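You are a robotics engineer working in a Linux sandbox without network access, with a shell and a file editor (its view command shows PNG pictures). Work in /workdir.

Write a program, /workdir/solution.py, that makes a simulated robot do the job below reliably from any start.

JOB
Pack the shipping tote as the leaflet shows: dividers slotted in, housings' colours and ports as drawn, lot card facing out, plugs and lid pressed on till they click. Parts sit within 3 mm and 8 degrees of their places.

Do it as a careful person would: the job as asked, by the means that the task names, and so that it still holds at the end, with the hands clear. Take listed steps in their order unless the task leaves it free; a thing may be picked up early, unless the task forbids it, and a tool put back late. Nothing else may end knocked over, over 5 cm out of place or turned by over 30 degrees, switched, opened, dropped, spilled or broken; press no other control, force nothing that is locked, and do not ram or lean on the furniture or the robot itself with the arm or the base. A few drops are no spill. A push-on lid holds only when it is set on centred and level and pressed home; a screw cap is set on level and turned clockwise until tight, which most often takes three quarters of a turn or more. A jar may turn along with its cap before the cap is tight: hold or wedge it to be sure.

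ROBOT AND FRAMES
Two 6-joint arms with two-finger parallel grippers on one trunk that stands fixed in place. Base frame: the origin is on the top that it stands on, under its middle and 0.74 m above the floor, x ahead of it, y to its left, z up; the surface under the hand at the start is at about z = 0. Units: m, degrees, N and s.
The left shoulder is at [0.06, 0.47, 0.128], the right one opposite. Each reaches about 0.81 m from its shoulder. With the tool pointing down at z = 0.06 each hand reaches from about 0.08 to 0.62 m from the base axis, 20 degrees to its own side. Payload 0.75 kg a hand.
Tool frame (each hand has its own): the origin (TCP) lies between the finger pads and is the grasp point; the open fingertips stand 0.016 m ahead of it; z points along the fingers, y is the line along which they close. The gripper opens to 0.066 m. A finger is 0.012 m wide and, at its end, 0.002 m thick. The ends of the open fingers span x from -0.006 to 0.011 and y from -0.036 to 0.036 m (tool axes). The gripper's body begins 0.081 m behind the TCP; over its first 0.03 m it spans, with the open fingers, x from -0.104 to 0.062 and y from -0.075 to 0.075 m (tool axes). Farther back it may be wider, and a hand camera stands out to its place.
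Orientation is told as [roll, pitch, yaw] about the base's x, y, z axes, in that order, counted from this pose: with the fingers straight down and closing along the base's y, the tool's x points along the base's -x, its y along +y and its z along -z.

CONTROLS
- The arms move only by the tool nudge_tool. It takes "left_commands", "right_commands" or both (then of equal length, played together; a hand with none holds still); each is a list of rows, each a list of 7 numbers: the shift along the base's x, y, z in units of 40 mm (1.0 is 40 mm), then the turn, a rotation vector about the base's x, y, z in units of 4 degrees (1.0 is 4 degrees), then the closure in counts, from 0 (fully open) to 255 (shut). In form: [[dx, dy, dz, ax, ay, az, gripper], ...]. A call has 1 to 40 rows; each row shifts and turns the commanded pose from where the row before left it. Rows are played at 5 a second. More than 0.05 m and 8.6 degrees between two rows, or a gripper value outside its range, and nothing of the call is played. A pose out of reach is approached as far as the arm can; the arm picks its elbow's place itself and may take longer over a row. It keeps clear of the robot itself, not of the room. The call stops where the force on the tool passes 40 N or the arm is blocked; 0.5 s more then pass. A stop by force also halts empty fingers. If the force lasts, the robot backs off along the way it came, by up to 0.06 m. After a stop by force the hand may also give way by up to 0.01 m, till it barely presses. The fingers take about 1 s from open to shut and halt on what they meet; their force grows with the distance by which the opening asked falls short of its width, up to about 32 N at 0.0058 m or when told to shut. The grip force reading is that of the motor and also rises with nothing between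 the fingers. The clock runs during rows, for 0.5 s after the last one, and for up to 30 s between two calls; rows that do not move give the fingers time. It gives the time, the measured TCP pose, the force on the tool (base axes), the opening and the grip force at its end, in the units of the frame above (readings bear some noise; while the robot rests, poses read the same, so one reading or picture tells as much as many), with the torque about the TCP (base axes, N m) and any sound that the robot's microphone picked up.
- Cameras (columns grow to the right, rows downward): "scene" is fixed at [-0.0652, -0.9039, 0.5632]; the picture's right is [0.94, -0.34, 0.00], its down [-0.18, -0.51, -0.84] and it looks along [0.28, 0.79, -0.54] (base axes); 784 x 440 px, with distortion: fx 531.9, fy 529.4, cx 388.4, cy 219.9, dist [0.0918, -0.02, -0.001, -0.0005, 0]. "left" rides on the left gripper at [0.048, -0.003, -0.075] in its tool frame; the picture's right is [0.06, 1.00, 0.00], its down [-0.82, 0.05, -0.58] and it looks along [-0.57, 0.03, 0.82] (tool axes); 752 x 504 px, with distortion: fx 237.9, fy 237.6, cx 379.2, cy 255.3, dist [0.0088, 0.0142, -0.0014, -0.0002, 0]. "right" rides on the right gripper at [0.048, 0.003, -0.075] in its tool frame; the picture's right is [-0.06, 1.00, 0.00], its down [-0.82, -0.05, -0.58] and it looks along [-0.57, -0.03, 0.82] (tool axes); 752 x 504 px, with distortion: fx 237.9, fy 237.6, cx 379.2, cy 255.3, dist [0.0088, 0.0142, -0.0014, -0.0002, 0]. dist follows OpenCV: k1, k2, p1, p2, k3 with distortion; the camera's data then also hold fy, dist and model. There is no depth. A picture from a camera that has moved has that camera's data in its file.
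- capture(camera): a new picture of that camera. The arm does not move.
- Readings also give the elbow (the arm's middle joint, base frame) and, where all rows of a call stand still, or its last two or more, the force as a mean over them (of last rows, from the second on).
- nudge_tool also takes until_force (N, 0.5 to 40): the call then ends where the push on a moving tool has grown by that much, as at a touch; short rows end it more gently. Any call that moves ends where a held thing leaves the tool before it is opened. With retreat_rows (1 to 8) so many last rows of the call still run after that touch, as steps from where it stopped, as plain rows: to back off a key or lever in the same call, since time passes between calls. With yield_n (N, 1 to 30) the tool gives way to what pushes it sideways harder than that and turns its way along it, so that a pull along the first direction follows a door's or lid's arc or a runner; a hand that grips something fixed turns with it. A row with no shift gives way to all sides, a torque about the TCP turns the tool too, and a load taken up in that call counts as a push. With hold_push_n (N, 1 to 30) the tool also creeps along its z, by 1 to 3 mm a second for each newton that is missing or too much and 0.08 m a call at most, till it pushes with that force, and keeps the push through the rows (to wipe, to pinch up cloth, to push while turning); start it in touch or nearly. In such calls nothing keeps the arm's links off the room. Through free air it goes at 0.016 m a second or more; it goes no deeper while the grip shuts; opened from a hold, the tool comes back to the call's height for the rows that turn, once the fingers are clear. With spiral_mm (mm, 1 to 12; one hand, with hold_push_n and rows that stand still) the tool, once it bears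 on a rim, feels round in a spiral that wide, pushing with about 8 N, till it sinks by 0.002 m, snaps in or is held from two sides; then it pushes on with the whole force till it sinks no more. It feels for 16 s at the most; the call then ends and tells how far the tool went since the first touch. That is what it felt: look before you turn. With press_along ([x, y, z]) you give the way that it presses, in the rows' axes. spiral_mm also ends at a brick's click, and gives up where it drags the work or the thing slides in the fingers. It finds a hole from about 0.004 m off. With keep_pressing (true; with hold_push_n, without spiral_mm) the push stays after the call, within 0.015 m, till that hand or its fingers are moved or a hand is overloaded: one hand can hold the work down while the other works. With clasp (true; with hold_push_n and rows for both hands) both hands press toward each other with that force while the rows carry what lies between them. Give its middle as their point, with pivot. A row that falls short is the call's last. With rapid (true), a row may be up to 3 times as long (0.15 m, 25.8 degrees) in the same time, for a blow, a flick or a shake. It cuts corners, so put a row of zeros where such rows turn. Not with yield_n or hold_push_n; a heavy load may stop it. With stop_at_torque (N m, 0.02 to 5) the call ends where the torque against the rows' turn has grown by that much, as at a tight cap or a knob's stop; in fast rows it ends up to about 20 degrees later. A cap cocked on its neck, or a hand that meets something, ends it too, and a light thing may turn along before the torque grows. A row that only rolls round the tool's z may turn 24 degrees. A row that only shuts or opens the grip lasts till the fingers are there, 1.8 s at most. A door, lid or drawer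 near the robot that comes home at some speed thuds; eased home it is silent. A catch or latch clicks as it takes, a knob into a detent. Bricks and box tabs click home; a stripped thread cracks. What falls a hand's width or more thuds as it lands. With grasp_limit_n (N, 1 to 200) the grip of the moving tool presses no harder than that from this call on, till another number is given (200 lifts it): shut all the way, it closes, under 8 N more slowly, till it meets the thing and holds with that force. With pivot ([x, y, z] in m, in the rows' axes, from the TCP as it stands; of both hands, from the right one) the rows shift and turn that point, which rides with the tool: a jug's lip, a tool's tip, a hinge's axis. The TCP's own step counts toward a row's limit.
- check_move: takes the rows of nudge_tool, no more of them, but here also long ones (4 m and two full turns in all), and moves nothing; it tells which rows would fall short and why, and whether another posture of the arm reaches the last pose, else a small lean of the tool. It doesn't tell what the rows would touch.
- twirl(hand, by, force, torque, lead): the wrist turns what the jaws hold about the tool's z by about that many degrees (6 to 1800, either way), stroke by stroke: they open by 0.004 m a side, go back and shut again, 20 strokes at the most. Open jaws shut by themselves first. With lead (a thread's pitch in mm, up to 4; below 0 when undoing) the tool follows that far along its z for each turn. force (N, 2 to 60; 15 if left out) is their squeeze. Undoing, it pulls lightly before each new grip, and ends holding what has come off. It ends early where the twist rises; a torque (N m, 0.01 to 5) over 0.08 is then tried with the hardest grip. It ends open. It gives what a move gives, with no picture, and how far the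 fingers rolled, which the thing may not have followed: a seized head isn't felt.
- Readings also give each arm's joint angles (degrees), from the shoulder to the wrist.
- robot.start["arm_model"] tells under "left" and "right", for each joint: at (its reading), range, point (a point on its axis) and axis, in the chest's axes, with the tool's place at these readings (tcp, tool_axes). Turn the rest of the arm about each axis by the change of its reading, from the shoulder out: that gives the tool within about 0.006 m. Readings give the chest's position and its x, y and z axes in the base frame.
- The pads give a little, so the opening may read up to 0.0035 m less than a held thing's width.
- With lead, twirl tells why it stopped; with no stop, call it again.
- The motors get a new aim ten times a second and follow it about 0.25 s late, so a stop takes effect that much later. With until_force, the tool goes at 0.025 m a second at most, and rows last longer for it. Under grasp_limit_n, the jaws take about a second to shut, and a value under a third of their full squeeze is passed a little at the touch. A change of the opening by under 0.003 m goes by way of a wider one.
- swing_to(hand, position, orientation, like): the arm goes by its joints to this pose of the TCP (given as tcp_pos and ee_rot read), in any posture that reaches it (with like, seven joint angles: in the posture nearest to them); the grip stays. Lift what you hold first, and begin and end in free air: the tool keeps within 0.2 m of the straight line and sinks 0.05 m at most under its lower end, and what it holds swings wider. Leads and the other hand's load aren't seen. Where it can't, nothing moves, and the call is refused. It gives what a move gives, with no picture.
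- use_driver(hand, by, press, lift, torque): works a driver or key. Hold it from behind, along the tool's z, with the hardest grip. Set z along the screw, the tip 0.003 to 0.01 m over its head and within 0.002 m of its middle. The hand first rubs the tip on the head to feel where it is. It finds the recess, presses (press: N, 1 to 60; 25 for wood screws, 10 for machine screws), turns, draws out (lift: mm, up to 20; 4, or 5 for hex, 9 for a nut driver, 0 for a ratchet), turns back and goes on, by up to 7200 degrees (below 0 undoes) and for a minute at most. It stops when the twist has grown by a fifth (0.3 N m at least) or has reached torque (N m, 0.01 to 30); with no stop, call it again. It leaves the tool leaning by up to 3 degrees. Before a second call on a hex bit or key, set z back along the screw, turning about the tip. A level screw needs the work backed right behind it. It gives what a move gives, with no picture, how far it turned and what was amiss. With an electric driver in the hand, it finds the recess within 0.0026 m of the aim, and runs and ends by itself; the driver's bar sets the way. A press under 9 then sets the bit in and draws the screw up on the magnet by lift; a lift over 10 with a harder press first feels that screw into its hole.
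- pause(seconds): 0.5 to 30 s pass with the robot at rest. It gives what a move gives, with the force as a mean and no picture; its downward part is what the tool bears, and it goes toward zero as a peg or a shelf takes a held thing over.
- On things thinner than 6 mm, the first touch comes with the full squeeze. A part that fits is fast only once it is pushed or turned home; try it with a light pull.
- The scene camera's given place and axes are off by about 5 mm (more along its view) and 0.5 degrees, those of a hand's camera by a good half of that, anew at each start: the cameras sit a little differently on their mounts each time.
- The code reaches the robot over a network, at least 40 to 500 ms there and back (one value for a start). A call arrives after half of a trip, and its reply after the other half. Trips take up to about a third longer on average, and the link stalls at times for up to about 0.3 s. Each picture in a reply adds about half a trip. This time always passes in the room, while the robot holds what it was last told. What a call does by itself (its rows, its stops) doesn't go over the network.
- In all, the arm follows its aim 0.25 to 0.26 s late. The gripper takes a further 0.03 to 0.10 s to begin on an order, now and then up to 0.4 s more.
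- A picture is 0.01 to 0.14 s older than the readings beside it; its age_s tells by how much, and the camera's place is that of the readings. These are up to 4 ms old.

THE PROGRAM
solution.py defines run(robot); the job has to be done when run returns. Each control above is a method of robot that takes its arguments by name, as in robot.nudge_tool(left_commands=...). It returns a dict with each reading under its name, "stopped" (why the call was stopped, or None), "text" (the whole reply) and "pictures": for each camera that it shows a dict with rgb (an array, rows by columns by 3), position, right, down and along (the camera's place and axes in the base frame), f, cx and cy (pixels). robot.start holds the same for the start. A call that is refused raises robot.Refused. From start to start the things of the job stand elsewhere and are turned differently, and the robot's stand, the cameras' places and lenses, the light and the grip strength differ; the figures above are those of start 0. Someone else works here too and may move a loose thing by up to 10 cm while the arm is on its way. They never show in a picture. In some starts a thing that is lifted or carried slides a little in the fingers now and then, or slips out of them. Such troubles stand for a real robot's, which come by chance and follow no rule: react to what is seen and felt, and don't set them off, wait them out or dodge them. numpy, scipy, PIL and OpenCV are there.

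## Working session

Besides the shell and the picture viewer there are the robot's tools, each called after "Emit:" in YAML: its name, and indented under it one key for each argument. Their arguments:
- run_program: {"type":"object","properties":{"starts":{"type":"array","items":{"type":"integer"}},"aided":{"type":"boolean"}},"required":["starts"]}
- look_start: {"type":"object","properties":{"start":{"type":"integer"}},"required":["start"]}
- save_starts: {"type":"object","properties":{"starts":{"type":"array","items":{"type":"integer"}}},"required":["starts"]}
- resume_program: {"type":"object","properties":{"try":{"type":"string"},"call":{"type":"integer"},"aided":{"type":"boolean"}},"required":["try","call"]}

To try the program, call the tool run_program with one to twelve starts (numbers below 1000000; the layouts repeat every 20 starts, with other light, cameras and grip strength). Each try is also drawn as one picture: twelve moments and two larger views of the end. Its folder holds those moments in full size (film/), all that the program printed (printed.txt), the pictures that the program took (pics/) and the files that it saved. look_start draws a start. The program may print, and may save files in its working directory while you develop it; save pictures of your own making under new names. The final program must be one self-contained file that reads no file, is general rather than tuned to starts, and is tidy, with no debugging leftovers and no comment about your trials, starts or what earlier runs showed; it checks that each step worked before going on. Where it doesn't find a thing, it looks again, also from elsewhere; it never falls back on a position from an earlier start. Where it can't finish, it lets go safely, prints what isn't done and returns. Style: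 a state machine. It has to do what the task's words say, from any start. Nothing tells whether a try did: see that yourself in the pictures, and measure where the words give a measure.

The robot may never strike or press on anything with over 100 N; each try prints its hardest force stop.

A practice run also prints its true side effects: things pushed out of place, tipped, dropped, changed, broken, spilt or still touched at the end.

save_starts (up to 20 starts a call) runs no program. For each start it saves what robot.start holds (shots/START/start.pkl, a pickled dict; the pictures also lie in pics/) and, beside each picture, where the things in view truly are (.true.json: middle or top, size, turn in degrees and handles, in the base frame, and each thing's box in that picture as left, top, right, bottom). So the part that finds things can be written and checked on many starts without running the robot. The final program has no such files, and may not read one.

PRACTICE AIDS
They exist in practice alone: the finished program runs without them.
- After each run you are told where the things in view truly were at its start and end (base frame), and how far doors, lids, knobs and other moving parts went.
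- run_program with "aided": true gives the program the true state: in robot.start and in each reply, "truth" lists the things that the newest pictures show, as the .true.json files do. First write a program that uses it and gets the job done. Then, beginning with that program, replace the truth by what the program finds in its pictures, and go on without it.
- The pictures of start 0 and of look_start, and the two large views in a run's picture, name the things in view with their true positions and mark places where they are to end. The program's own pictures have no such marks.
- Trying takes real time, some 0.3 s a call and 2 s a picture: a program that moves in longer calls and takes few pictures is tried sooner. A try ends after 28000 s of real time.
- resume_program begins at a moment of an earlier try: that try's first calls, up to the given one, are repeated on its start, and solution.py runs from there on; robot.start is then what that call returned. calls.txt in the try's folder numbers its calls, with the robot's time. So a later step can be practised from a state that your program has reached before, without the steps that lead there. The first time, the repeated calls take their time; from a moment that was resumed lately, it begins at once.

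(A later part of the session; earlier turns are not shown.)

Emit:
resume_program:
  try: "032_start35"
  call: 400

```text
start 35: the program ran to its end; ended at 689 s after 42 calls; force stops 0; side effects: none; picture: runs/036_start35/film.png
truly, at the start (base frame, m): shipping tote middle [0.288, 0.071, 0.025], turned -107.0 degrees; long divider middle [0.353, 0.367, 0.021], turned -88.0 degrees; short divider middle [0.319, 0.365, 0.021], turned -88.0 degrees; short divider middle [0.285, 0.364, 0.021], turned -88.0 degrees; lot card middle [0.251, 0.363, 0.025], turned -88.0 degrees; valve housing middle [0.461, -0.164, 0.011], turned 99.0 degrees; valve housing middle [0.515, -0.466, 0.011], turned 5.0 degrees; valve housing middle [0.458, 0.168, 0.011], turned 122.0 degrees; valve housing middle [0.61, -0.345, 0.011], turned 23.0 degrees; valve housing middle [0.324, -0.164, 0.011], turned -69.0 degrees; valve housing middle [0.21, -0.361, 0.011], turned -159.0 degrees; port plug middle [0.121, -0.277, 0.011], turned 79.0 degrees; port plug middle [0.48, -0.352, 0.011], turned 168.0 degrees; port plug middle [0.202, -0.102, 0.011], turned -3.0 degrees; port plug middle [0.42, -0.264, 0.011], turned -115.0 degrees; port plug middle [0.43, -0.491, 0.011], turned -170.0 degrees
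truly, at the end (base frame, m): shipping tote middle [0.286, 0.069, 0.025], turned -107.0 degrees; long divider middle [0.294, 0.067, 0.025], turned -107.0 degrees; short divider middle [0.284, 0.03, 0.025], turned -17.0 degrees; short divider middle [0.306, 0.103, 0.025], turned -17.0 degrees; lot card middle [0.248, 0.363, 0.025], turned -87.0 degrees; valve housing middle [0.304, -0.016, 0.015], turned -106.0 degrees; valve housing middle [0.326, 0.058, 0.015], turned -107.0 degrees; valve housing middle [0.348, 0.13, 0.015], turned -107.0 degrees; valve housing middle [0.285, 0.149, 0.015], turned -107.0 degrees; valve housing middle [0.263, 0.076, 0.015], turned -107.0 degrees; valve housing middle [0.242, 0.003, 0.015], turned -107.0 degrees; port plug middle [0.088, 0.174, 0.007], turned -108.0 degrees; port plug middle [0.48, -0.352, 0.011], turned 168.0 degrees; port plug middle [0.246, 0.016, 0.03], turned 4.0 degrees; port plug middle [0.42, -0.264, 0.011], turned -115.0 degrees; port plug middle [0.43, -0.491, 0.011], turned -170.0 degrees
Not done: plug, plug, plug, plug, plug, lot card, lid
```

```bash
cd /workdir; ./gap 036_start35
```

```text
 14 CHOOSE t=628 plug(285,0,16 y28 FALLEN) [-89. 33.] right cost 10.8 lean 24 RELAY 
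 24 TAKE tip [66.6 7.3 20.5] goal [67.5 7.7 17.2] y [ 1. -0. -0.] z [-0. -0.4 -0.9] w 0.021 F [-1.2 -2.8 4.6] part [65.4 7.3 16.4] 0.0
 26 grip 20.1
 42 PRINT Not done: plug, plug, plug, plug, plug, lot card, lid
```

```bash
cd /workdir && ls && wc -l src/*.py && cp -r src src_036 && cat build.py && cat dev/wrap.py dev/x4.py
```

```text
__pycache__
build.py
cache
calls
dev
ed.py
ev
gap
judge
lg
lt
mont.py
moved
near
pics
res
runs
shots
solution.py
src
src_024
src_025
st
start0
v
   158 src/10_geometry.py
   350 src/20_shapes.py
   309 src/30_vision.py
    85 src/40_calibration.py
   269 src/50_arm.py
   257 src/60_recognition.py
   185 src/70_scene.py
   364 src/80_planner.py
   171 src/85_surveyor.py
   411 src/88_handler.py
   239 src/90_packer.py
  2798 total
"""python3 build.py [dev-file ...]  -> solution.py (plain if no dev file is given) and dev/core.py"""
import glob,sys
s=''.join(open(f).read() for f in sorted(glob.glob('/workdir/src/*.py'))).rstrip()+'\n'
open('/workdir/dev/core.py','w').write(s)
if sys.argv[1:]!=['-']:
    open('/workdir/solution.py','w').write(s+''.join('\n\n'+open(f).read() for f in sys.argv[1:]))
import pickle as _pk,time as _tm,sys as _sy,traceback as _tb,os as _os
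np.set_printoptions(precision=1,suppress=True,linewidth=200)
U=np.array([1e3,1e3,1e3,57.3,57.3,57.3])
class Rec:
    def __init__(s,r):
        s.r=r;s.start=r.start;s.Refused=r.Refused;s.n=0;s.t=0;s.f=open('rec.pkl','wb');s.dump('start',{},r.start)
    def dump(s,m,k,r):
        r=dict(r);r['pictures']={c:{a:b for a,b in p.items() if a!='rgb'} for c,p in r.get('pictures',{}).items()};_pk.dump((m,k,r),s.f);s.f.flush()
    def __getattr__(s,m):
        def f(**k):
            if s.n>G.get('cap',1050): raise RuntimeError('cap')
            r=getattr(s.r,m)(**k);s.n+=1;s.t=r.get('time_s',s.t);s.dump(m,k,r)
            x=[l for l in r['text'].split('\n') if not l.startswith(('left_','right_','time_s','chest','left joints','right joints','stops so far'))]
            if x and m!='capture': log('   TEXT',x)
            return r
        return f
G={}
def log(*a): print('%3d'%G['r'].n,*a,file=G['f'],flush=True)
def hook(cls,name,after=None,before=None):
    f=getattr(cls,name)
    def g(s,*a,**k):
        if before: before(s,*a,**k)
        r=f(s,*a,**k)
        if after: after(s,r,*a,**k)
        return r
    setattr(cls,name,g)
def _fit(s,r,e,g,*a,**k): G['fit']=(r,g);G['view']=s
hook(View,'fit',_fit)
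def _learn(s,sl,m,d,f): G['inn']=(f,as_step(inverse(s.tote)@f.pose)*U)
hook(Calibration,'learn',None,_learn)
hook(Scene,'track_tote',lambda s,r,arm,*a,**k:log('  tote',arm.name,*(('%.2f %d'%(G['inn'][0].share,G['inn'][0].count),G['inn'][1]) if r else ('FAIL %.2f %d'%(G['fit'][0].share,G['fit'][0].count),))))
def desc(t): return '%s(%d,%d,%d y%d%s)'%(t.shape.name[:4],*(t.middle*1e3),heading(t.pose)/DEG,'' if t.upright else ' FALLEN')
def run(robot):
    rp=type(robot).__name__=='Replay';G['r']=robot if rp else Rec(robot);G['f']=robot.out if rp else open('log.txt','w');t=_tm.process_time()
    try: main(G['r'])
    except Exception as e:
        if rp: raise
        log(_tb.format_exc(limit=-3));print('CRASH',repr(e))
    log('cpu %.0f'%(_tm.process_time()-t))
def rel(s,arm):
    "held part relative to its place, tote axes"
    p=G['p']
    if not arm.held or not p.leg.final: return ''
    t=nearest_alike(p.place.shape,p.target,p.leg.target);d=difference(arm.tool@arm.held.pose,t);R=p.scene.tote[:3,:3].T
    return np.r_[R@d[:3],R@d[3:]]*U
def _play(s,r,aims,**k):
    if _sy._getframe(2).f_code.co_name=='push': k='push'
    x=rel(None,s)
    if len(x) and length(x[:2])<15: log('    at',x,'F',s.force,'w%.1f'%(s.opening*1e3),k or '')
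hook(Arm,'_play',_play)
def _fl(tag):
    def f(s,r,*a,**k):
        fit,g=G['fit'];log('  ',tag,*[x.name for x in a if isinstance(x,Arm)][-1:],'%.2f %d'%(fit.share,fit.count),as_step(inverse(g)@fit.pose)*U,'' if r else 'FAIL')
    return f
hook(Handler,'measure',_fl('measure'));hook(Handler,'measure_held',_fl('held'));hook(Handler,'measure_packed',_fl('packed'));hook(Packer,'verify',lambda s,r,pl,*a:log('CHECK',r,len(pl)));hook(Packer,'sits',lambda s,r,pl,v:r or log('   notsits',pl.shape.name,pl.pose[:2,3]*1e3));hook(Handler,'seat',lambda s,r,*a,**k:log('  SEAT',r,k))
hook(Surveyor,'examine',lambda s,r,sh,spot,*a:log('EXAMINE',spot*1e3,r and desc(s.scene.loose[-1])))
hook(Scene,'remember',lambda s,r,t:G['p'].prepared and log('   remember',desc(t),'unsure'*bool(t.unsure)))
hook(Arm,'grip',lambda s,r,o:o==0 and log('   grip %.1f'%(s.opening*1e3)))
def _ch(p,r):
    l=p.leg
    if r is State.DRAG: log('NOTE drag',(l.target-l.source)[:2,3]*1e3)
    if r is State.CHOOSE: log('NOTE noplan')
    if r is State.PICK: log('CHOOSE t=%d'%G['r'].t,desc(p.part),p.place.pose[:2,3]*1e3,l.arm.name,'cost %.1f'%l.cost,'lean %d'%(np.arccos(-(l.target@l.grasp)[2,2]*.999999)/DEG+.5),'' if l.final else 'RELAY','PASS' if l.taker else '')
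hook(Packer,'carry',lambda p,r:log('NOTE carry',r.name,p.leg.arm.name[0],'%.1f'%p.leg.cost))
hook(Packer,'choose',_ch)
hook(Packer,'prepare',lambda p,r:log(*map(desc,p.scene.loose+p.scene.wood+[p.scene.leaflet])))
_bm=best_match
def best_match(v,t,*a):
    r=_bm(v,t,*a);G['fit']=(r,t.pose);return r
import builtins as _b
def print(*a,**k):
    if k: _b.print(*a,**k)
    else:
        log('PRINT',*a)
        if not a[0].split()[0].endswith(':') and type(G['r']).__name__!='Replay': _b.print(a[0][:70])
def main(robot):
    p=G['p']=Packer(robot);p.run()
hook(Handler,'observe',lambda s,r,*a:r or log('NOTE unobserved'))
hook(Handler,'read_card',lambda s,r,*a:log('NOTE read'))
_whm=wood_has_moved
def wood_has_moved(b,a):
    r=_whm(b,a);log('NOTE wood' if r else '   wood',*['%d:%.2f'%(len(p),b.share(a.locate(p[::9],WOOD_HEIGHT),TABLE)) for p in a.blobs(WOOD,5000,opened=5,closed=15)]);return r
import io as _io
_OBJ=list(PARTS)+[TOTE,LEAFLET,WALL]+list(chain(*STEPS))
class _Pk(_pk.Pickler):
    def persistent_id(s,o):
        if o is G['r']: return -1
        if isinstance(o,(Shape,Place)): return next((i for i,x in enumerate(_OBJ) if x is o),None)
        if isinstance(o,type) and globals().get(o.__name__) is o and o.__module__==__name__: return o.__name__
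class _Un(_pk.Unpickler):
    def persistent_load(s,i): return globals()[i] if isinstance(i,str) else G['r'] if i<0 else _OBJ[i]
def _snap(p):
    if type(G['r']).__name__=='Replay': return
    b=_io.BytesIO();_Pk(b).dump(p)
    with open('snap.pkl','ab') as f: _pk.dump((G['r'].n,b.getvalue()),f)
hook(Packer,'choose',None,_snap)
def main(robot):
    if G.get('snap'):
        p=G['p']=_Un(_io.BytesIO(G['snap'])).load();Packer.prepare=lambda s:State.CHOOSE
    else: p=G['p']=Packer(robot)
    p.run()
```

```bash
cd /workdir && cat src/10_geometry.py src/20_shapes.py src/30_vision.py
```

```text
"""Packs the shipping tote as its leaflet shows.

The arms' readings are off by millimetres and degrees, so every part is measured
with the hand cameras by fitting a model of its edges, and the arms calibrate
themselves on the tote. A state machine (Packer) then takes the leaflet's steps
in their order: find the part, pick it, line it up, set it in, check it.
Lengths are in metres and angles in radians; poses are 4 x 4 matrices.
"""
from copy import copy
from dataclasses import dataclass, replace
from enum import Enum, auto
from itertools import chain, islice, product

import cv2
import numpy as np
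from scipy.ndimage import map_coordinates
from scipy.spatial.transform import Rotation

MM = 0.001
DEG = np.pi / 180


# ------------------------------------------------------------------ geometry

def frame(rotation=np.eye(3), origin=(0, 0, 0)):
    pose = np.eye(4)
    pose[:3, :3], pose[:3, 3] = rotation, origin
    return pose


def shift(x=0.0, y=0.0, z=0.0):
    return frame(origin=(x, y, z))


def turn_x(angle):
    c, s = np.cos(angle), np.sin(angle)
    return frame([[1, 0, 0], [0, c, -s], [0, s, c]])


def turn_y(angle):
    c, s = np.cos(angle), np.sin(angle)
    return frame([[c, 0, s], [0, 1, 0], [-s, 0, c]])


def turn_z(angle):
    c, s = np.cos(angle), np.sin(angle)
    return frame([[c, -s, 0], [s, c, 0], [0, 0, 1]])


def inverse(pose):
    return frame(pose[:3, :3].T, -pose[:3, :3].T @ pose[:3, 3])


def apply(pose, points):
    return np.asarray(points) @ pose[:3, :3].T + pose[:3, 3]


def motion(steps):
    """The pose(s) for six-vector(s) of a shift and a rotation vector."""
    steps = np.array(steps, float)
    poses = np.zeros(steps.shape[:-1] + (4, 4))
    poses[..., :3, :3] = Rotation.from_rotvec(steps[..., 3:]).as_matrix()
    poses[..., :3, 3], poses[..., 3, 3] = steps[..., :3], 1
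    return poses


def as_step(pose):
    return np.r_[pose[:3, 3], Rotation.from_matrix(pose[:3, :3]).as_rotvec()]


def difference(goal, pose):
    """The shift and the turn, in base axes, that take pose to goal."""
    return as_step(frame(goal[:3, :3] @ pose[:3, :3].T, goal[:3, 3] - pose[:3, 3]))


def adjoint(pose):
    """Tells a small motion given in the pose's own axes in its parent's axes."""
    rotation = pose[:3, :3]
    lever = np.cross(pose[:3, 3], rotation.T).T
    return np.block([[rotation, lever], [np.zeros((3, 3)), rotation]])


def spread(mm, degrees):
    """A pose's covariance from its standard deviations."""
    return np.diag(np.r_[np.ones(3) * mm * MM, np.ones(3) * degrees * DEG] ** 2)


def length(vectors):
    return np.linalg.norm(vectors, axis=-1)


def unit(vectors):
    return vectors / np.maximum(length(vectors), 1e-12)[..., None]


def wrap(angle):
    return (angle + np.pi) % (2 * np.pi) - np.pi


def heading(pose):
    return np.arctan2(pose[1, 0], pose[0, 0])


def standing(x, y, yaw=0.0, z=0.0):
    return shift(x, y, z) @ turn_z(yaw)


def raised(pose, height):
    return shift(z=height) @ pose


def turned_about(pose, point, rotation_vector):
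    return shift(*point) @ motion(np.r_[0, 0, 0, rotation_vector]) @ shift(*-point) @ pose


# ---------------------------------------------------------------- kinematics

UPPER_ARM, FOREARM, HAND, ELBOW_OFFSET = 0.30585, 0.3, 0.1997, 11.227 * DEG
DOWNWARD = turn_y(np.pi)


def links(shoulder, q):
    """The frames after each of the six joints, and that of the tool."""
    waist = shift(*shoulder) @ turn_z(q[0])
    upper = waist @ turn_y(q[1] + ELBOW_OFFSET)
    elbow = upper @ shift(z=UPPER_ARM) @ turn_y(q[2] - ELBOW_OFFSET)
    roll = elbow @ shift(z=FOREARM) @ turn_z(q[3])
    pitch = roll @ turn_y(q[4])
    flange = pitch @ turn_z(q[5])
    return waist, upper, elbow, roll, pitch, flange, flange @ shift(z=HAND)


def forward(shoulder, q):
    return links(shoulder, q)[-1]


def jacobian(shoulder, q, point=(0, 0, 0)):
    """How a point of the tool moves and turns, in base axes, with each joint."""
    frames = links(shoulder, q)
    axes = np.array([f[:3, k] for f, k in zip(frames, (2, 1, 1, 2, 1, 2))])
    levers = apply(frames[-1], point) - np.array([f[:3, 3] for f in frames[:6]])
    return np.vstack([np.cross(axes, levers).T, axes.T])


def backward(shoulder, pose):
    """Joint angles for a tool pose; the arm is straight if it is out of reach."""
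    wrist = pose[:3, 3] - HAND * pose[:3, 2] - shoulder
    cosine = (wrist @ wrist - UPPER_ARM ** 2 - FOREARM ** 2) / (2 * UPPER_ARM * FOREARM)
    bend = np.arccos(np.clip(cosine, -1, 1))
    waist = np.arctan2(wrist[1], wrist[0])
    lean = (np.arctan2(length(wrist[:2]), wrist[2])
            - np.arctan2(FOREARM * np.sin(bend), UPPER_ARM + FOREARM * np.cos(bend)))
    rest = (turn_z(waist) @ turn_y(lean + bend))[:3, :3].T @ pose[:3, :3]
    return np.array([waist, lean - ELBOW_OFFSET, bend + ELBOW_OFFSET,
                     np.arctan2(rest[1, 2], rest[0, 2]), np.arccos(np.clip(rest[2, 2], -1, 1)),
                     np.arctan2(rest[2, 1], -rest[2, 0])])


# -------------------------------------------------------------------- shapes

TABLE, NEUTRAL, WHITE, RED, ORANGE, PURPLE, YELLOW, BLUE, WOOD, DARK, GREEN, ANY = (
    1 << bit for bit in range(12))

# One point of an edge: where it is, the way the edge runs, the normals and depths of
# the faces that meet there, the colours on its inner side and those that must not be
# on its outer side, and whether the inner side is lighter (1) or darker (-1).
EDGE = np.dtype([("at", float, 3), ("run", float, 3), ("face", float, (2, 3)),
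                 ("depth", float, 2), ("inner", int), ("not_outer", int),
                 ("lighter", float), ("painted", bool)])
UP = np.array([0.0, 0.0, 1.0])


def edge_points(at, run, face, side, depth, inner, not_outer, lighter, painted):
    points = np.zeros(len(at), EDGE)
    points["at"], points["run"], points["depth"] = at, run, depth
    points["face"][:, 0], points["face"][:, 1] = face, side
    points["inner"], points["not_outer"] = inner, not_outer
    points["lighter"], points["painted"] = lighter, painted
    return points


def line(start, end, face, side, depth=(1, 1), inner=ANY, not_outer=0, lighter=0,
         painted=False):
    start, end = np.array(start, float), np.array(end, float)
    count = max(int(length(end - start) / MM), 3)
    at = np.linspace(start, end, count)[1:-1]
    return edge_points(at, unit(end - start), face, side, depth, inner, not_outer, lighter,
                       painted)


def compass(count):
    angles = np.linspace(0, 2 * np.pi, count, endpoint=False)
    return np.c_[np.cos(angles), np.sin(angles), 0 * angles]


def circle(x, z, radius, face=UP, inner=ANY, not_outer=0, lighter=0, painted=False):
    """A level circle, given in millimetres."""
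    out = compass(int(14 * radius))
    return edge_points(((x, 0, z) + radius * out) * MM, np.cross(UP, out), face, out, (1, 1),
                       inner, not_outer, lighter, painted)


class Block:
    """A box along the axes, given by its ranges in millimetres."""

    def __init__(self, x, y, z):
        self.low, self.high = np.sort(np.array([x, y, z], float)).T * MM
        self.middle, self.half = (self.low + self.high) / 2, (self.high - self.low) / 2
        self.corners = np.array(list(product(*zip(self.low, self.high))))

    def borders(self):
        """Each of the twelve edges as its two ends and its two faces' normals."""
        axes = np.eye(3)
        for (i, j), a, b in product(((2, 0), (2, 1), (0, 1)), (1, -1), (1, -1)):
            face, side = a * axes[i], b * axes[j]
            middle = self.middle + (face + side) * self.half
            reach = np.cross(face, side) * self.half
            yield middle - reach, middle + reach, face, side

    def edges(self, colour, outlined=True):
        return np.concatenate([
            line(start, end, face, side, (2 * abs(side) @ self.half, 2 * abs(face) @ self.half),
                 colour, colour * outlined, lighter=face[2] > 0)
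            for start, end, face, side in self.borders()])

    def mouth(self):
        """The upper edges of a dark hollow of this size."""
        return np.concatenate([line(start, end, face, side, lighter=-1, painted=True)
                               for start, end, face, side in self.borders() if face[2] > 0])

    def skeleton(self, spacing=0.015):
        """Points along its edges."""
        return np.vstack([np.linspace(start, end, int(length(end - start) / spacing) + 2)
                          for start, end, _, _ in self.borders()])

    def distance(self, points):
        beyond = abs(points - self.middle) - self.half
        return length(np.maximum(beyond, 0)) + np.minimum(beyond.max(-1), 0)

    def crossing(self, points, way, margin):
        """After what shares of a way the rays from points enter and leave it."""
        way = np.where(abs(way) < 1e-9, 1e-9, way)
        a, b = (self.low - margin - points) / way, (self.high + margin - points) / way
        return np.minimum(a, b).max(-1), np.maximum(a, b).min(-1)

    def hides(self, points, eye, margin):
        """Whether it stands between each point and the eye."""
        enter, leave = self.crossing(points, eye - points, margin)
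        return (enter < leave) & (enter > 0) & (enter < 1) | (self.distance(points) < -0.6 * MM)


class Drum(Block):
    """An upright cylinder about the origin, given in millimetres."""

    def __init__(self, radius, z):
        super().__init__((-radius, radius), (-radius, radius), z)
        self.radius = radius * MM
        self.corners = np.vstack([(radius * compass(12) + height * UP) * MM for height in z])

    def flanks(self, colour):
        """Lines along its side, two of which make its outline."""
        out = compass(48)
        return np.concatenate([
            line(self.radius * out[k] + self.low * UP, self.radius * out[k] + self.high * UP,
                 out[k - 1], out[k + 1], inner=colour, not_outer=colour)
            for k in range(0, 48, 2)])

    def distance(self, points):
        return np.maximum(length(points[..., :2]) - self.radius, super().distance(points))

    def crossing(self, points, way, margin):
        enter, leave = super().crossing(points, way, margin)
        speed = np.maximum(length(way[..., :2]), 1e-9)
        nearest = -(points * way)[..., :2].sum(-1) / speed ** 2
        gap = length((points + nearest[..., None] * way)[..., :2])
        half = np.sqrt(np.maximum((self.radius + margin / 2) ** 2 - gap ** 2, 0)) / speed
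        return np.maximum(enter, nearest - half), np.minimum(leave, nearest + half)


@dataclass
class Grip:
    """Fingers close along this frame's y and reach so deep past its origin."""
    frame: np.ndarray
    width: float
    depth: float
    cost: float = 0.0


@dataclass
class Mark:
    """A face that is known by a dark spot, or one of a colour, beside a light one."""
    normal: np.ndarray
    dark: np.ndarray
    light: np.ndarray
    colour: int = None


@dataclass(eq=False)
class Shape:
    """A kind of thing. Its origin is the middle of its underside.

    It looks and fits the same in `twins` headings. Rests are the turns in which it
    may lie on the table, upright first. It is righted by quarter turns about its `axle`.
    Nips are slight grips that only serve to get it out of a tight spot.
    """
    name: str
    colour: int
    body: Block
    edges: np.ndarray
    solids: list
    grips: tuple = ()
    twins: int = 1
    rests: tuple = (np.eye(4),)
    mark: Mark = None
    axle: tuple = None
    nips: tuple = ()

    def alike(self, pose):
        return [pose @ turn_z(2 * np.pi * k / self.twins) for k in range(self.twins)]

    def resting(self, place, turn):
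        """Its pose when it lies, so turned, with its middle over a place."""
        corners = apply(turn, np.vstack([solid.corners for solid in self.solids]))
        return place @ shift(*-apply(turn, self.body.middle)[:2], -corners[:, 2].min()) @ turn


@dataclass(eq=False)
class Thing:
    """A shape at a pose; it is unsure while it is not known which way its mark faces."""
    shape: Shape
    pose: np.ndarray
    unsure: bool = False

    @property
    def middle(self):
        return apply(self.pose, self.shape.body.middle)

    @property
    def corners(self):
        return apply(self.pose, np.vstack([solid.corners for solid in self.shape.solids]))

    @property
    def solids(self):
        return [(self.pose, solid) for solid in self.shape.solids]

    @property
    def upright(self):
        return self.pose[2, 2] > 0.9

    @property
    def on_edge(self):
        return bool(self.shape.colour & WHITE) and self.upright

    @property
    def flat(self):
        return np.ptp(self.corners[:, 2]) < 6 * MM

    @property
    def levelled(self):
        """Its pose, but for the slight lean of a plate that stands on edge or lies flat."""
        across = self.pose[:3, 1]
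        if self.on_edge:
            top = apply(self.pose, (self.shape.body.high[2] - 6 * MM) * UP)
            return turned_about(self.pose, top, np.cross(across, across * (1, 1, 0)))
        return turned_about(self.pose, self.middle, np.cross(across, across * UP) * self.flat)

    def distance(self, point):
        return self.shape.body.distance(apply(inverse(self.pose), point))

    def within(self, pose):
        """The same thing, told in the frame in which its own frame has this pose."""
        return Thing(self.shape, pose @ self.pose)


def patch(x, y, z):
    """A grid of points over ranges given in millimetres."""
    return np.array(list(product(*(np.unique(np.linspace(*r, 5)) for r in (x, y, z))))) * MM


def plate(name, size, mark, tops, sides, depth=7, colour=WHITE, twins=2):
    """It is held at some places of its top edge, the first by choice, or across its height."""
    long, thick, high = size
    body = Block((-long / 2, long / 2), (-thick / 2, thick / 2), (0, high))
    grips = [Grip(shift(x * MM, 0, (high - 6) * MM), thick * MM, depth * MM, 2 * (abs(x) > tops[0]))
             for x in tops]
    grips += [Grip(shift(x * MM, 0, high / 2 * MM) @ turn_x(90 * DEG), high * MM,
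                   (thick / 2 - 1) * MM, abs(x) / 40) for side in sides for x in (side, -side)]
    return Shape(name, colour, body, body.edges(colour), [body], grips, twins,
                 (np.eye(4), turn_x(90 * DEG)), mark)


def notches(places, z):
    dark = np.vstack([patch((x - 1, x + 1), (-1.5, -1.5), z) for x in places])
    return Mark(np.array([0, -1.0, 0]), dark, dark * (1, 1, -1) + 0.032 * UP)


def housing(name, colour):
    body = Block((-30, 30), (-14, 14), (0, 22))
    port = circle(PORT[0] / MM, 22, 4.4, lighter=-1, painted=True)
    grips = [Grip(standing(0, 0, 90 * DEG, 11 * MM), 60 * MM, 2 * MM, 2)]
    for x in (0, -18, 18):
        at = shift(x * MM, 0, 11 * MM)
        grips += [Grip(at, 28 * MM, -4 * MM, 4 * bool(x)),
                  Grip(at @ turn_x(90 * DEG), 22 * MM, -5 * MM, 4 * bool(x))]
    mark = Mark(UP, patch((-15, -11), (-2, 2), (22, 22)), patch((8, 15), (-3, 3), (22, 22)))
< truncated lines 406-556 >
...ue = np.log(rgb[..., 0] / rgb[..., 1]), np.log(rgb[..., 2] / rgb[..., 1])
        table = (abs(red + 0.15) < 0.1) & (abs(blue + 0.22) < 0.11) & (rgb[..., 1] > 70)
        if table.mean() > 0.03:
            self.table_colour = np.median(rgb[table][::7], axis=0)
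        red -= np.log(self.table_colour[0] / self.table_colour[1]) + 0.15
        blue -= np.log(self.table_colour[2] / self.table_colour[1]) + 0.22
        light = rgb.max(axis=2) / self.table_colour[1]
        lit = light > 0.22
        table = (red + blue < -0.24) & (abs(red + 0.15) < 0.15) & (blue < -0.1) & lit
        neutral = ((abs(red) < 0.19) & (abs(blue + 0.04) < 0.21) | ~lit) & ~table
        tests = {
            TABLE: table,
            NEUTRAL: neutral,
            WHITE: neutral & (red - blue > 0.06) & (light > 0.5),
            RED: (red > 0.4) & (blue < 0.02) & (blue > -0.2 - 0.3 * red) & lit,
            ORANGE: (red > 0.41) & (blue < -0.6) & (blue < -0.2 - 0.5 * red) & lit,
            PURPLE: (red > 0.0) & (blue > 0.2) & lit,
            YELLOW: (abs(red - 0.25) < 0.16) & (blue < -0.62) & lit,
            BLUE: (red < np.where(light > 0.8, -0.02, -0.17)) & (blue > 0.2) & lit,
            WOOD: (abs(red - 0.25) < 0.2) & (abs(blue + 0.4) < 0.22) & lit,
            DARK: light < 0.55,
            GREEN: (red < -0.35) & (blue < 0) & lit,
        }
        classes = np.full(light.shape, ANY, np.uint16)
        for bit, test in tests.items():
            classes[test] |= bit
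        return classes

    @property
    def eye(self):
        return self.pose[:3, 3]

    def project(self, points):
        """Pixels of points in the base frame; far outside if they are out of sight."""
        seen = (points - self.eye) @ self.pose[:3, :3]
        flat = seen[..., :2] / np.maximum(seen[..., 2:], 0.002)
        x, y = np.clip(flat[..., 0], -2, 2), np.clip(flat[..., 1], -2, 2)
        k1, k2, p1, p2, k3 = self.distortion
        r = np.minimum(x * x + y * y, 4)
        skew = np.stack([2 * p1 * x * y + p2 * (r + 2 * x * x),
                         p1 * (r + 2 * y * y) + 2 * p2 * x * y], axis=-1)
        radial = 1 + r * (k1 + r * (k2 + r * k3))
        return (flat * radial[..., None] + skew) * self.focal + self.centre

    def rays(self, pixels):
        flat = (np.array(pixels, float).reshape(-1, 1, 2) - self.centre) / self.focal
        flat = cv2.undistortPoints(flat, np.eye(3), self.distortion).reshape(-1, 2)
        return unit(np.c_[flat, np.ones(len(flat))]) @ self.pose[:3, :3].T

    def locate(self, pixels, height):
        """Where the rays through pixels come down to a height."""
        rays = self.rays(pixels)
        return self.eye + rays * ((height - self.eye[2]) / np.minimum(rays[:, 2], -1e-3))[:, None]

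    def cover(self, points, margin=4):
        """Marks the convex hull of points in the base frame as hidden."""
        ahead = (points - self.eye) @ self.pose[:3, 2] - 0.02
        if ahead.max() > 0:
            cuts = [a + (b - a) * front / (front - back) for (a, front), (b, back)
                    in product(zip(points, ahead), repeat=2) if front > 0 >= back]
            points = np.vstack([points[ahead > 0], *cuts])
            hull = cv2.convexHull(np.clip(self.project(points), -9000, 9000).astype(np.int32))
            cv2.fillConvexPoly(self.free, hull, 0)
            cv2.polylines(self.free, [hull], True, 0, 2 * margin)

    def without(self, colour):
        """The same view, with the broad patches of a colour marked as hidden."""
        cores = cv2.erode((self.classes & colour > 0).astype(np.uint8), np.ones((21, 21), np.uint8))
        view = copy(self)
        view.free = self.free & ~cv2.dilate(cores, np.ones((27, 27), np.uint8))
        return view

    def _at(self, image, pixels):
        index = np.clip(np.rint(pixels), 0, self.size - 1).astype(int)
        return image[index[..., 1], index[..., 0]]

    def shows(self, pixels, border=4):
        inside = ((pixels > border) & (pixels < self.size - 1 - border)).all(-1)
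        return inside & (self._at(self.free, pixels) > 0)

    def share(self, points, colour):
        """The share of the points in sight that have a colour; 0 if few are in sight."""
        pixels = self.project(points)
        shown = self.shows(pixels)
        if shown.mean() < 0.25:
            return 0.0
        return float((self._at(self.classes, pixels[shown]) & colour > 0).mean())

    def contrast(self, mark, pose):
        """How plainly a mark shows, from -1 to 1; None if it would not be in sight."""
        pixels = self.project(apply(pose, np.stack([mark.dark, mark.light])))
        shown = self.shows(pixels)
        if (unit(apply(inverse(pose), self.eye) - mark.dark[0]) @ mark.normal < 0.25
                or shown.mean(1).min() < 0.5):
            return None
        if mark.colour:
            return np.subtract(*(self._at(self.classes, pixels) & mark.colour > 0).mean(1))
        dark, light = (self._at(self.blue, pixels) * shown).sum(1) / shown.sum(1)
        return (light - dark) / (light + dark + 10)

    def blobs(self, colour, least, opened=1, closed=1):
        """The pixels of each patch of a colour, with threads and gaps of so many pixels gone."""
        mask = (self.classes & colour > 0).astype(np.uint8) & self.free
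        for kind, size in ((cv2.MORPH_CLOSE, closed), (cv2.MORPH_OPEN, opened)):
            mask = cv2.morphologyEx(mask, kind, np.ones((size, size), np.uint8))
        count, labels, stats, _ = cv2.connectedComponentsWithStats(mask)
        for label in range(1, count):
            left, top, width, height, area = stats[label]
            if area >= least:
                inside = labels[top:top + height, left:left + width] == label
                yield np.argwhere(inside)[:, ::-1] + (left, top)

    def patch_near(self, colour, spot, radius):
        """The boldest patch of a colour near a spot, with the pieces that a cover cuts off it."""
        def boldness(pixels):
            return (self._at(self.image, pixels)[:, 0] ** 3).sum()

        def joined(one, other):
            between = np.linspace(one.mean(0), other.mean(0), 40)
            return one is other or (self._at(self.classes, between) & colour > 0).mean() > 0.8

        pieces = sorted(self.blobs(colour, 40, opened=3, closed=3), key=boldness, reverse=True)
        for main in pieces:
            if length(self.locate(main[::5], 0.025)[:, :2] - spot[:2]).min() < radius:
                return np.vstack([piece for piece in pieces if joined(main, piece)
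                                  and boldness(piece) > 0.1 * boldness(main)])
        return None

    def footprint(self, pixels, height):
        """The pose, length and width of the rectangle round a patch that lies at a height."""
        outline = cv2.convexHull(pixels.astype(np.int32))[:, 0]
        return rectangle(self.locate(outline, height))

    def overlap(self, pixels, points):
        """How well, from 0 to 1, the hull of a patch and that of points cover each other."""
        square = np.array(list(product((-2, 2), repeat=2)))
        a, b = (cv2.convexHull((p[:, None] + square).reshape(-1, 2).astype(np.float32))
                for p in (pixels, np.clip(self.project(points), -9000, 9000)))
        both = max(cv2.intersectConvexConvex(a, b)[0], 0)
        return both / (cv2.contourArea(a) + cv2.contourArea(b) - both)

    def search(self, block, colour, pose, covariance, rim=0.006, rounds=7):
        """The pose near a guess at which a block's outline best encloses a colour."""
        votes = np.where(self.classes & colour > 0, 1.0, -1.0) * self.free
        sums = np.pad(np.cumsum(votes, axis=1), ((1, 1), (1, 0)))
        random = np.random.default_rng(0)
        root = np.linalg.cholesky(covariance + 1e-12 * np.eye(6))
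        draws = random.normal(size=(500, 6))
        for _ in range(rounds):
            poses = pose @ motion(draws @ root.T)
            inside = self._enclosed(sums, block, 0, poses)
            score = 1.7 * inside - 0.7 * self._enclosed(sums, block, rim, poses)
            score -= 0.002 * abs(score).max() * (draws ** 2).sum(1)
            best = draws[np.argsort(-score)[:20]]
            scatter = np.linalg.cholesky(np.cov(best.T) + 1e-5 * np.eye(6))
            parents = best[random.integers(8, size=150)]
            draws = np.vstack([best[:4], parents + random.normal(size=(150, 6)) @ scatter.T * 0.8])
        return pose @ motion(root @ best[0])

    def _enclosed(self, sums, block, grown, poses):
        """Sums the votes within a block's outline for many poses, along that outline."""
        start, end, face, side = (np.array(part) for part in zip(*block.borders()))
        start, end = (p + grown * np.sign(p - block.middle) * (1, 1, 0) for p in (start, end))
        rotations, origins = poses[:, :3, :3], poses[:, :3, 3]
        toward = np.einsum("kji,kj->ki", rotations, self.eye - origins)[:, None] - start
        sense = 1.0 * ((toward * side).sum(-1) > 0) - ((toward * face).sum(-1) > 0)
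        which, border = np.nonzero(sense)
        points = np.linspace(start, end, 13, axis=1)[border] @ rotations[which].transpose(0, 2, 1)
        pixels = self.project(points + origins[which, None])
        rows = np.clip(pixels[..., 1], 0, self.size[1] - 1)
        middle = (pixels[:, 1:] + pixels[:, :-1]) / 2 + (0.5, 1)
        index = np.rint(np.clip(middle, 0, self.size + (0, 1))).astype(int)
        parts = (sums[index[..., 1], index[..., 0]] * np.diff(rows)).sum(1)
        return np.bincount(which, parts * sense[which, border], len(poses))

    def _visible(self, edges, pose, screens):
        """The edge points in sight, about 5 pixels apart, and the way out at each."""
        toward = apply(inverse(pose), self.eye) - edges["at"]
        distance = length(toward)
        keep = np.arange(len(edges)) % np.clip(np.rint(distance / 0.05), 1, 4) == 0
        edges, toward, distance = edges[keep], toward[keep], distance[keep]
        facing = np.einsum("nfi,ni->nf", edges["face"], toward) / distance[:, None]
        breadth = facing * edges["depth"] * self.focal[0] / distance[:, None]
        plain, away = breadth > 1.8, (facing < 0) | (breadth < 0.3) & (edges["depth"] > 0)
        outline = plain.any(1) & away.any(1) & ~edges["painted"]
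        crease = plain.all(1) & (edges["lighter"] != 0) & ~edges["painted"]
        face, side = edges["face"][:, 0], edges["face"][:, 1]
        outward = side + face * (1.0 * outline - crease)[:, None]
        edges["not_outer"][crease] = 0
        edges["lighter"][outline & (edges["not_outer"] > 0)] = 0
        points = apply(pose, edges["at"])
        keep = outline | crease | edges["painted"] & (facing[:, 0] > 0.2)
        keep &= self.shows(self.project(points))
        for place, block in screens:
            into = inverse(pose if place is None else place)
            keep[keep] = ~block.hides(apply(into, points[keep]), apply(into, self.eye), 1.2 * MM)
        return edges[keep], outward[keep]

    def _match(self, edges, pixels, normals, reach):
        """How far along its normal each edge point is seen, and whether it is seen."""
        pace = 0.5 if reach.max() < 8 else 1.0
        steps = np.arange(-np.ceil(reach.max()) - 3, np.ceil(reach.max()) + 3.1, pace)
        grid = pixels[:, None] + steps[:, None] * normals[:, None]
        along = normals[:, None, ::-1] * (1.3, -1.3)
        colours = sum(cv2.remap(self.image, (grid + k * along).astype(np.float32), None,
                                cv2.INTER_CUBIC, borderMode=cv2.BORDER_REPLICATE)
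                      for k in (-1, 0, 1)) / 3
        slope = np.gradient(colours, pace, axis=1)
        lighter = edges["lighter"][:, None]
        strength = np.where(lighter == 0, length(slope), -lighter * slope[..., 0])
        classes, gap = self._at(self.classes, grid), int(2 / pace)
        inner = np.roll(classes & edges["inner"][:, None] > 0, gap // 2, axis=1)
        inner |= np.roll(inner, gap // 2, axis=1) | np.roll(inner, gap, axis=1)
        outer = np.roll(classes & edges["not_outer"][:, None] == 0, -gap, axis=1)
        before, after = np.roll(strength, 1, axis=1), np.roll(strength, -1, axis=1)
        peaks = (strength >= before) & (strength > after) & (strength > 2.2) & inner
        peaks &= (abs(steps) <= reach[:, None]) & self.shows(grid, 2)
        score = (peaks * strength / (abs(strength) + 8) * (0.3 + outer)
                 * np.exp(-(steps / reach[:, None]) ** 2))
        at = np.arange(len(edges)), score.argmax(1)
        bulge = np.minimum(before[at] - 2 * strength[at] + after[at], -1e-6)
        between = np.clip(0.5 * (before[at] - after[at]) / bulge, -1, 1)
        return steps[at[1]] + pace * between, score[at] > 0

    def fit(self, edges, guess, covariance, screens=(), start=None, reach=12.0):
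        """The pose at which edges lie on those of the picture, given a guess's covariance.

        Screens are (pose, block) pairs that may hide edges; those with no pose
        belong to the thing itself. Reach is how far to seek, in pixels.
        """
        pose = guess if start is None else start
        prior = np.linalg.inv(covariance)
        for limit in [r for r in (reach, reach * 0.7, reach * 0.45, reach * 0.3) if r > 3] + [3, 2.2]:
            seen, outward = self._visible(edges, pose, screens)
            if len(seen) < 5:
                return Fit(pose, covariance)
            at = seen["at"]
            pixels = self.project(apply(pose, at))
            rates = np.stack([self.project(apply(pose, at + 1e-5 * axis)) - pixels
                              for axis in np.eye(3)], axis=-1) / 1e-5
            normals = unit(np.einsum("nij,nj->ni", rates, seen["run"]))[:, ::-1] * (1, -1)
            normals *= np.sign(np.einsum("ni,nij,nj->n", normals, rates, outward))[:, None]
            pull = np.einsum("ni,nij->nj", normals, rates)
            slopes = np.c_[pull, np.cross(at, pull)]
            doubt = np.sqrt(((slopes @ covariance) * slopes).sum(1))
            grain = np.maximum(length(pull) * self.SHAPE_DOUBT, 1)
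            gaps, found = self._match(seen, pixels, normals,
                                      np.minimum(2.2 * grain + 3 * doubt, limit * grain))
            gaps, slopes = gaps / grain, slopes / grain[:, None]
            drawn, step = as_step(inverse(guess) @ pose), np.zeros(6)
            trust = 1 / (0.3 ** 2 * (1.5 + found.sum() / 40))
            for scale in np.linspace(limit / 2, limit / 4.5, 6):
                weights = trust * found / (1 + ((gaps - slopes @ step) / scale) ** 2) ** 2
                information = prior + slopes.T @ (weights[:, None] * slopes)
                step = np.linalg.solve(information, slopes.T @ (weights * gaps) - prior @ drawn)
            pose = pose @ motion(step)
        agree = found & (abs(gaps - slopes @ step) < 1.1)
        says = unit(pull) ** 2
        weakest = ((agree @ says + 5) / (says.sum(0) + 5)).min()
        return Fit(pose, np.linalg.inv(information), agree.mean(), int(agree.sum()), weakest)
```

```bash
cd /workdir && python3 build.py dev/wrap.py dev/x4.py && python3 -c "import ast;ast.parse(open('solution.py').read())" && wc solution.py && df -h . | tail -1 && du -sh runs && cat judge ev
```

```text
  2903  15913 136519 solution.py
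/dev/vda        252G   12G   70G  15% /
9.5G	runs
#!/usr/bin/env python3
# judge run... : worst true offsets at the last sight of each packed thing, and the tote's way
import sys;sys.path.insert(0,'/workdir/dev')
from rp import *
P={'long divider':[(0,0,25)],'short divider':[(x,0,25) for x in(-38,38)],'valve housing':[(x,y,15) for x in(-76,0,76) for y in(-33,33)],'port plug':[(x-13,y,31) for x in(-76,0,76) for y in(-33,33)],'lot card':[(0,-80.2,28)],'tote lid':[(0,0,57)]}
for run in sys.argv[1:]:
    L=recs(run);last={};way=[];prev=None
    for n,(m,k,r) in enumerate(L):
        T=r.get('truth',[]);to=[t for t in T if t['name']=='shipping tote']
        if not to: continue
        to=to[0];c=np.array(to['centre'])*1e3;a=np.radians(to['yaw'])
        if prev is not None and np.linalg.norm(c-prev)>7: way.append('%d:%.0f'%(n,np.linalg.norm(c-prev)))
        prev=c
        for s in (1,-1):
            R=s*np.array([[np.cos(a),np.sin(a)],[-np.sin(a),np.cos(a)]])
            for t in T:
                for p in P.get(t['name'],[]):
                    x=np.array(t['centre'])*1e3;d=np.r_[R@(x-c)[:2]-(0,8.9),x[2]]-p
                    if np.linalg.norm(d)<8: last.setdefault(s,{})[t['name'],p]=(np.linalg.norm(d),max(t['tilt'],0 if 'plug' in t['name'] else abs((t['yaw']-to['yaw']+90+90*('short' in t['name']))%(360 if t['name'][:3] in('lot','val') else 180)-90)),n)
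    b=max(last.values(),key=lambda d:sum(v[0]<3 for v in d.values())) if last else {}
    print(run[4:],' '.join('%s%s %.1f/%d'%(nm.split()[0][:4],'' if len(v)==len(P[nm]) else '(%d!)'%len(v),max([x[0] for x in v]+[0]),max([x[1] for x in v]+[0])) for nm in P for v in [[b[k] for k in b if k[0]==nm]]),'| tote moves',*way)
#!/bin/bash
# ev run... : compact story
for r in "$@"; do echo "== $r"; python3 - $r <<'P'
import sys,re
o=[]
for l in open('/workdir/runs/%s/log.txt'%sys.argv[1]):
    w=l.split()
    if 'CHOOSE' in l: o.append('\n%s %s %s%s c%s l%s%s%s:'%(w[0],w[2],w[3][:4],'L' if ' left ' in l else 'R',w[w.index('cost')+1],w[w.index('lean')+1],' PASS' if 'PASS' in l else ' RELAY'*('RELAY' in l),' FALLEN'*('FALLEN' in l)))
    elif 'SEAT' in l: o.append('S' if 'SEAT True' in l else 's%s'%w[0])
    elif 'CHECK' in l: o.append('ok' if 'CHECK True' in l else 'BAD%s'%w[0])
    elif 'PRINT' in l: o.append('[%s %s]'%(w[0],' '.join(w[2:])[:48]))
    elif 'EXAMINE' in l: o.append('EX%s%s'%(w[0],'-' if 'False' in l else '+'))
    elif 'NOTE' in l: o.append('<%s>'%' '.join(w[:1]+w[2:]))
    elif 'FAIL' in l and w[1] in('held','measure','packed'): o.append(w[1][0]+'!'+w[0])
    elif 'Traceback' in l or 'Error' in l: o.append(l)
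s=' '.join(o)
s=re.sub(r'\n(\d+) t=\d+ (....[LR]) c\S+ l\d+: S ok',r' \2',s)
s=re.sub(r' t=\d+','',s).replace(' slipped out of the fing',' SLIP').replace(' housing','').replace('\n','| ')
print(re.sub(r'\[(\d+) \w+: the [a-z ]*(SLIP|slipped)[a-z ]*\]',r'SLIP\1',s.replace('  ',' ')).replace(' arm was stopped: stopped in row',' STOP').replace(' FALLEN',' F'))
P
done
```

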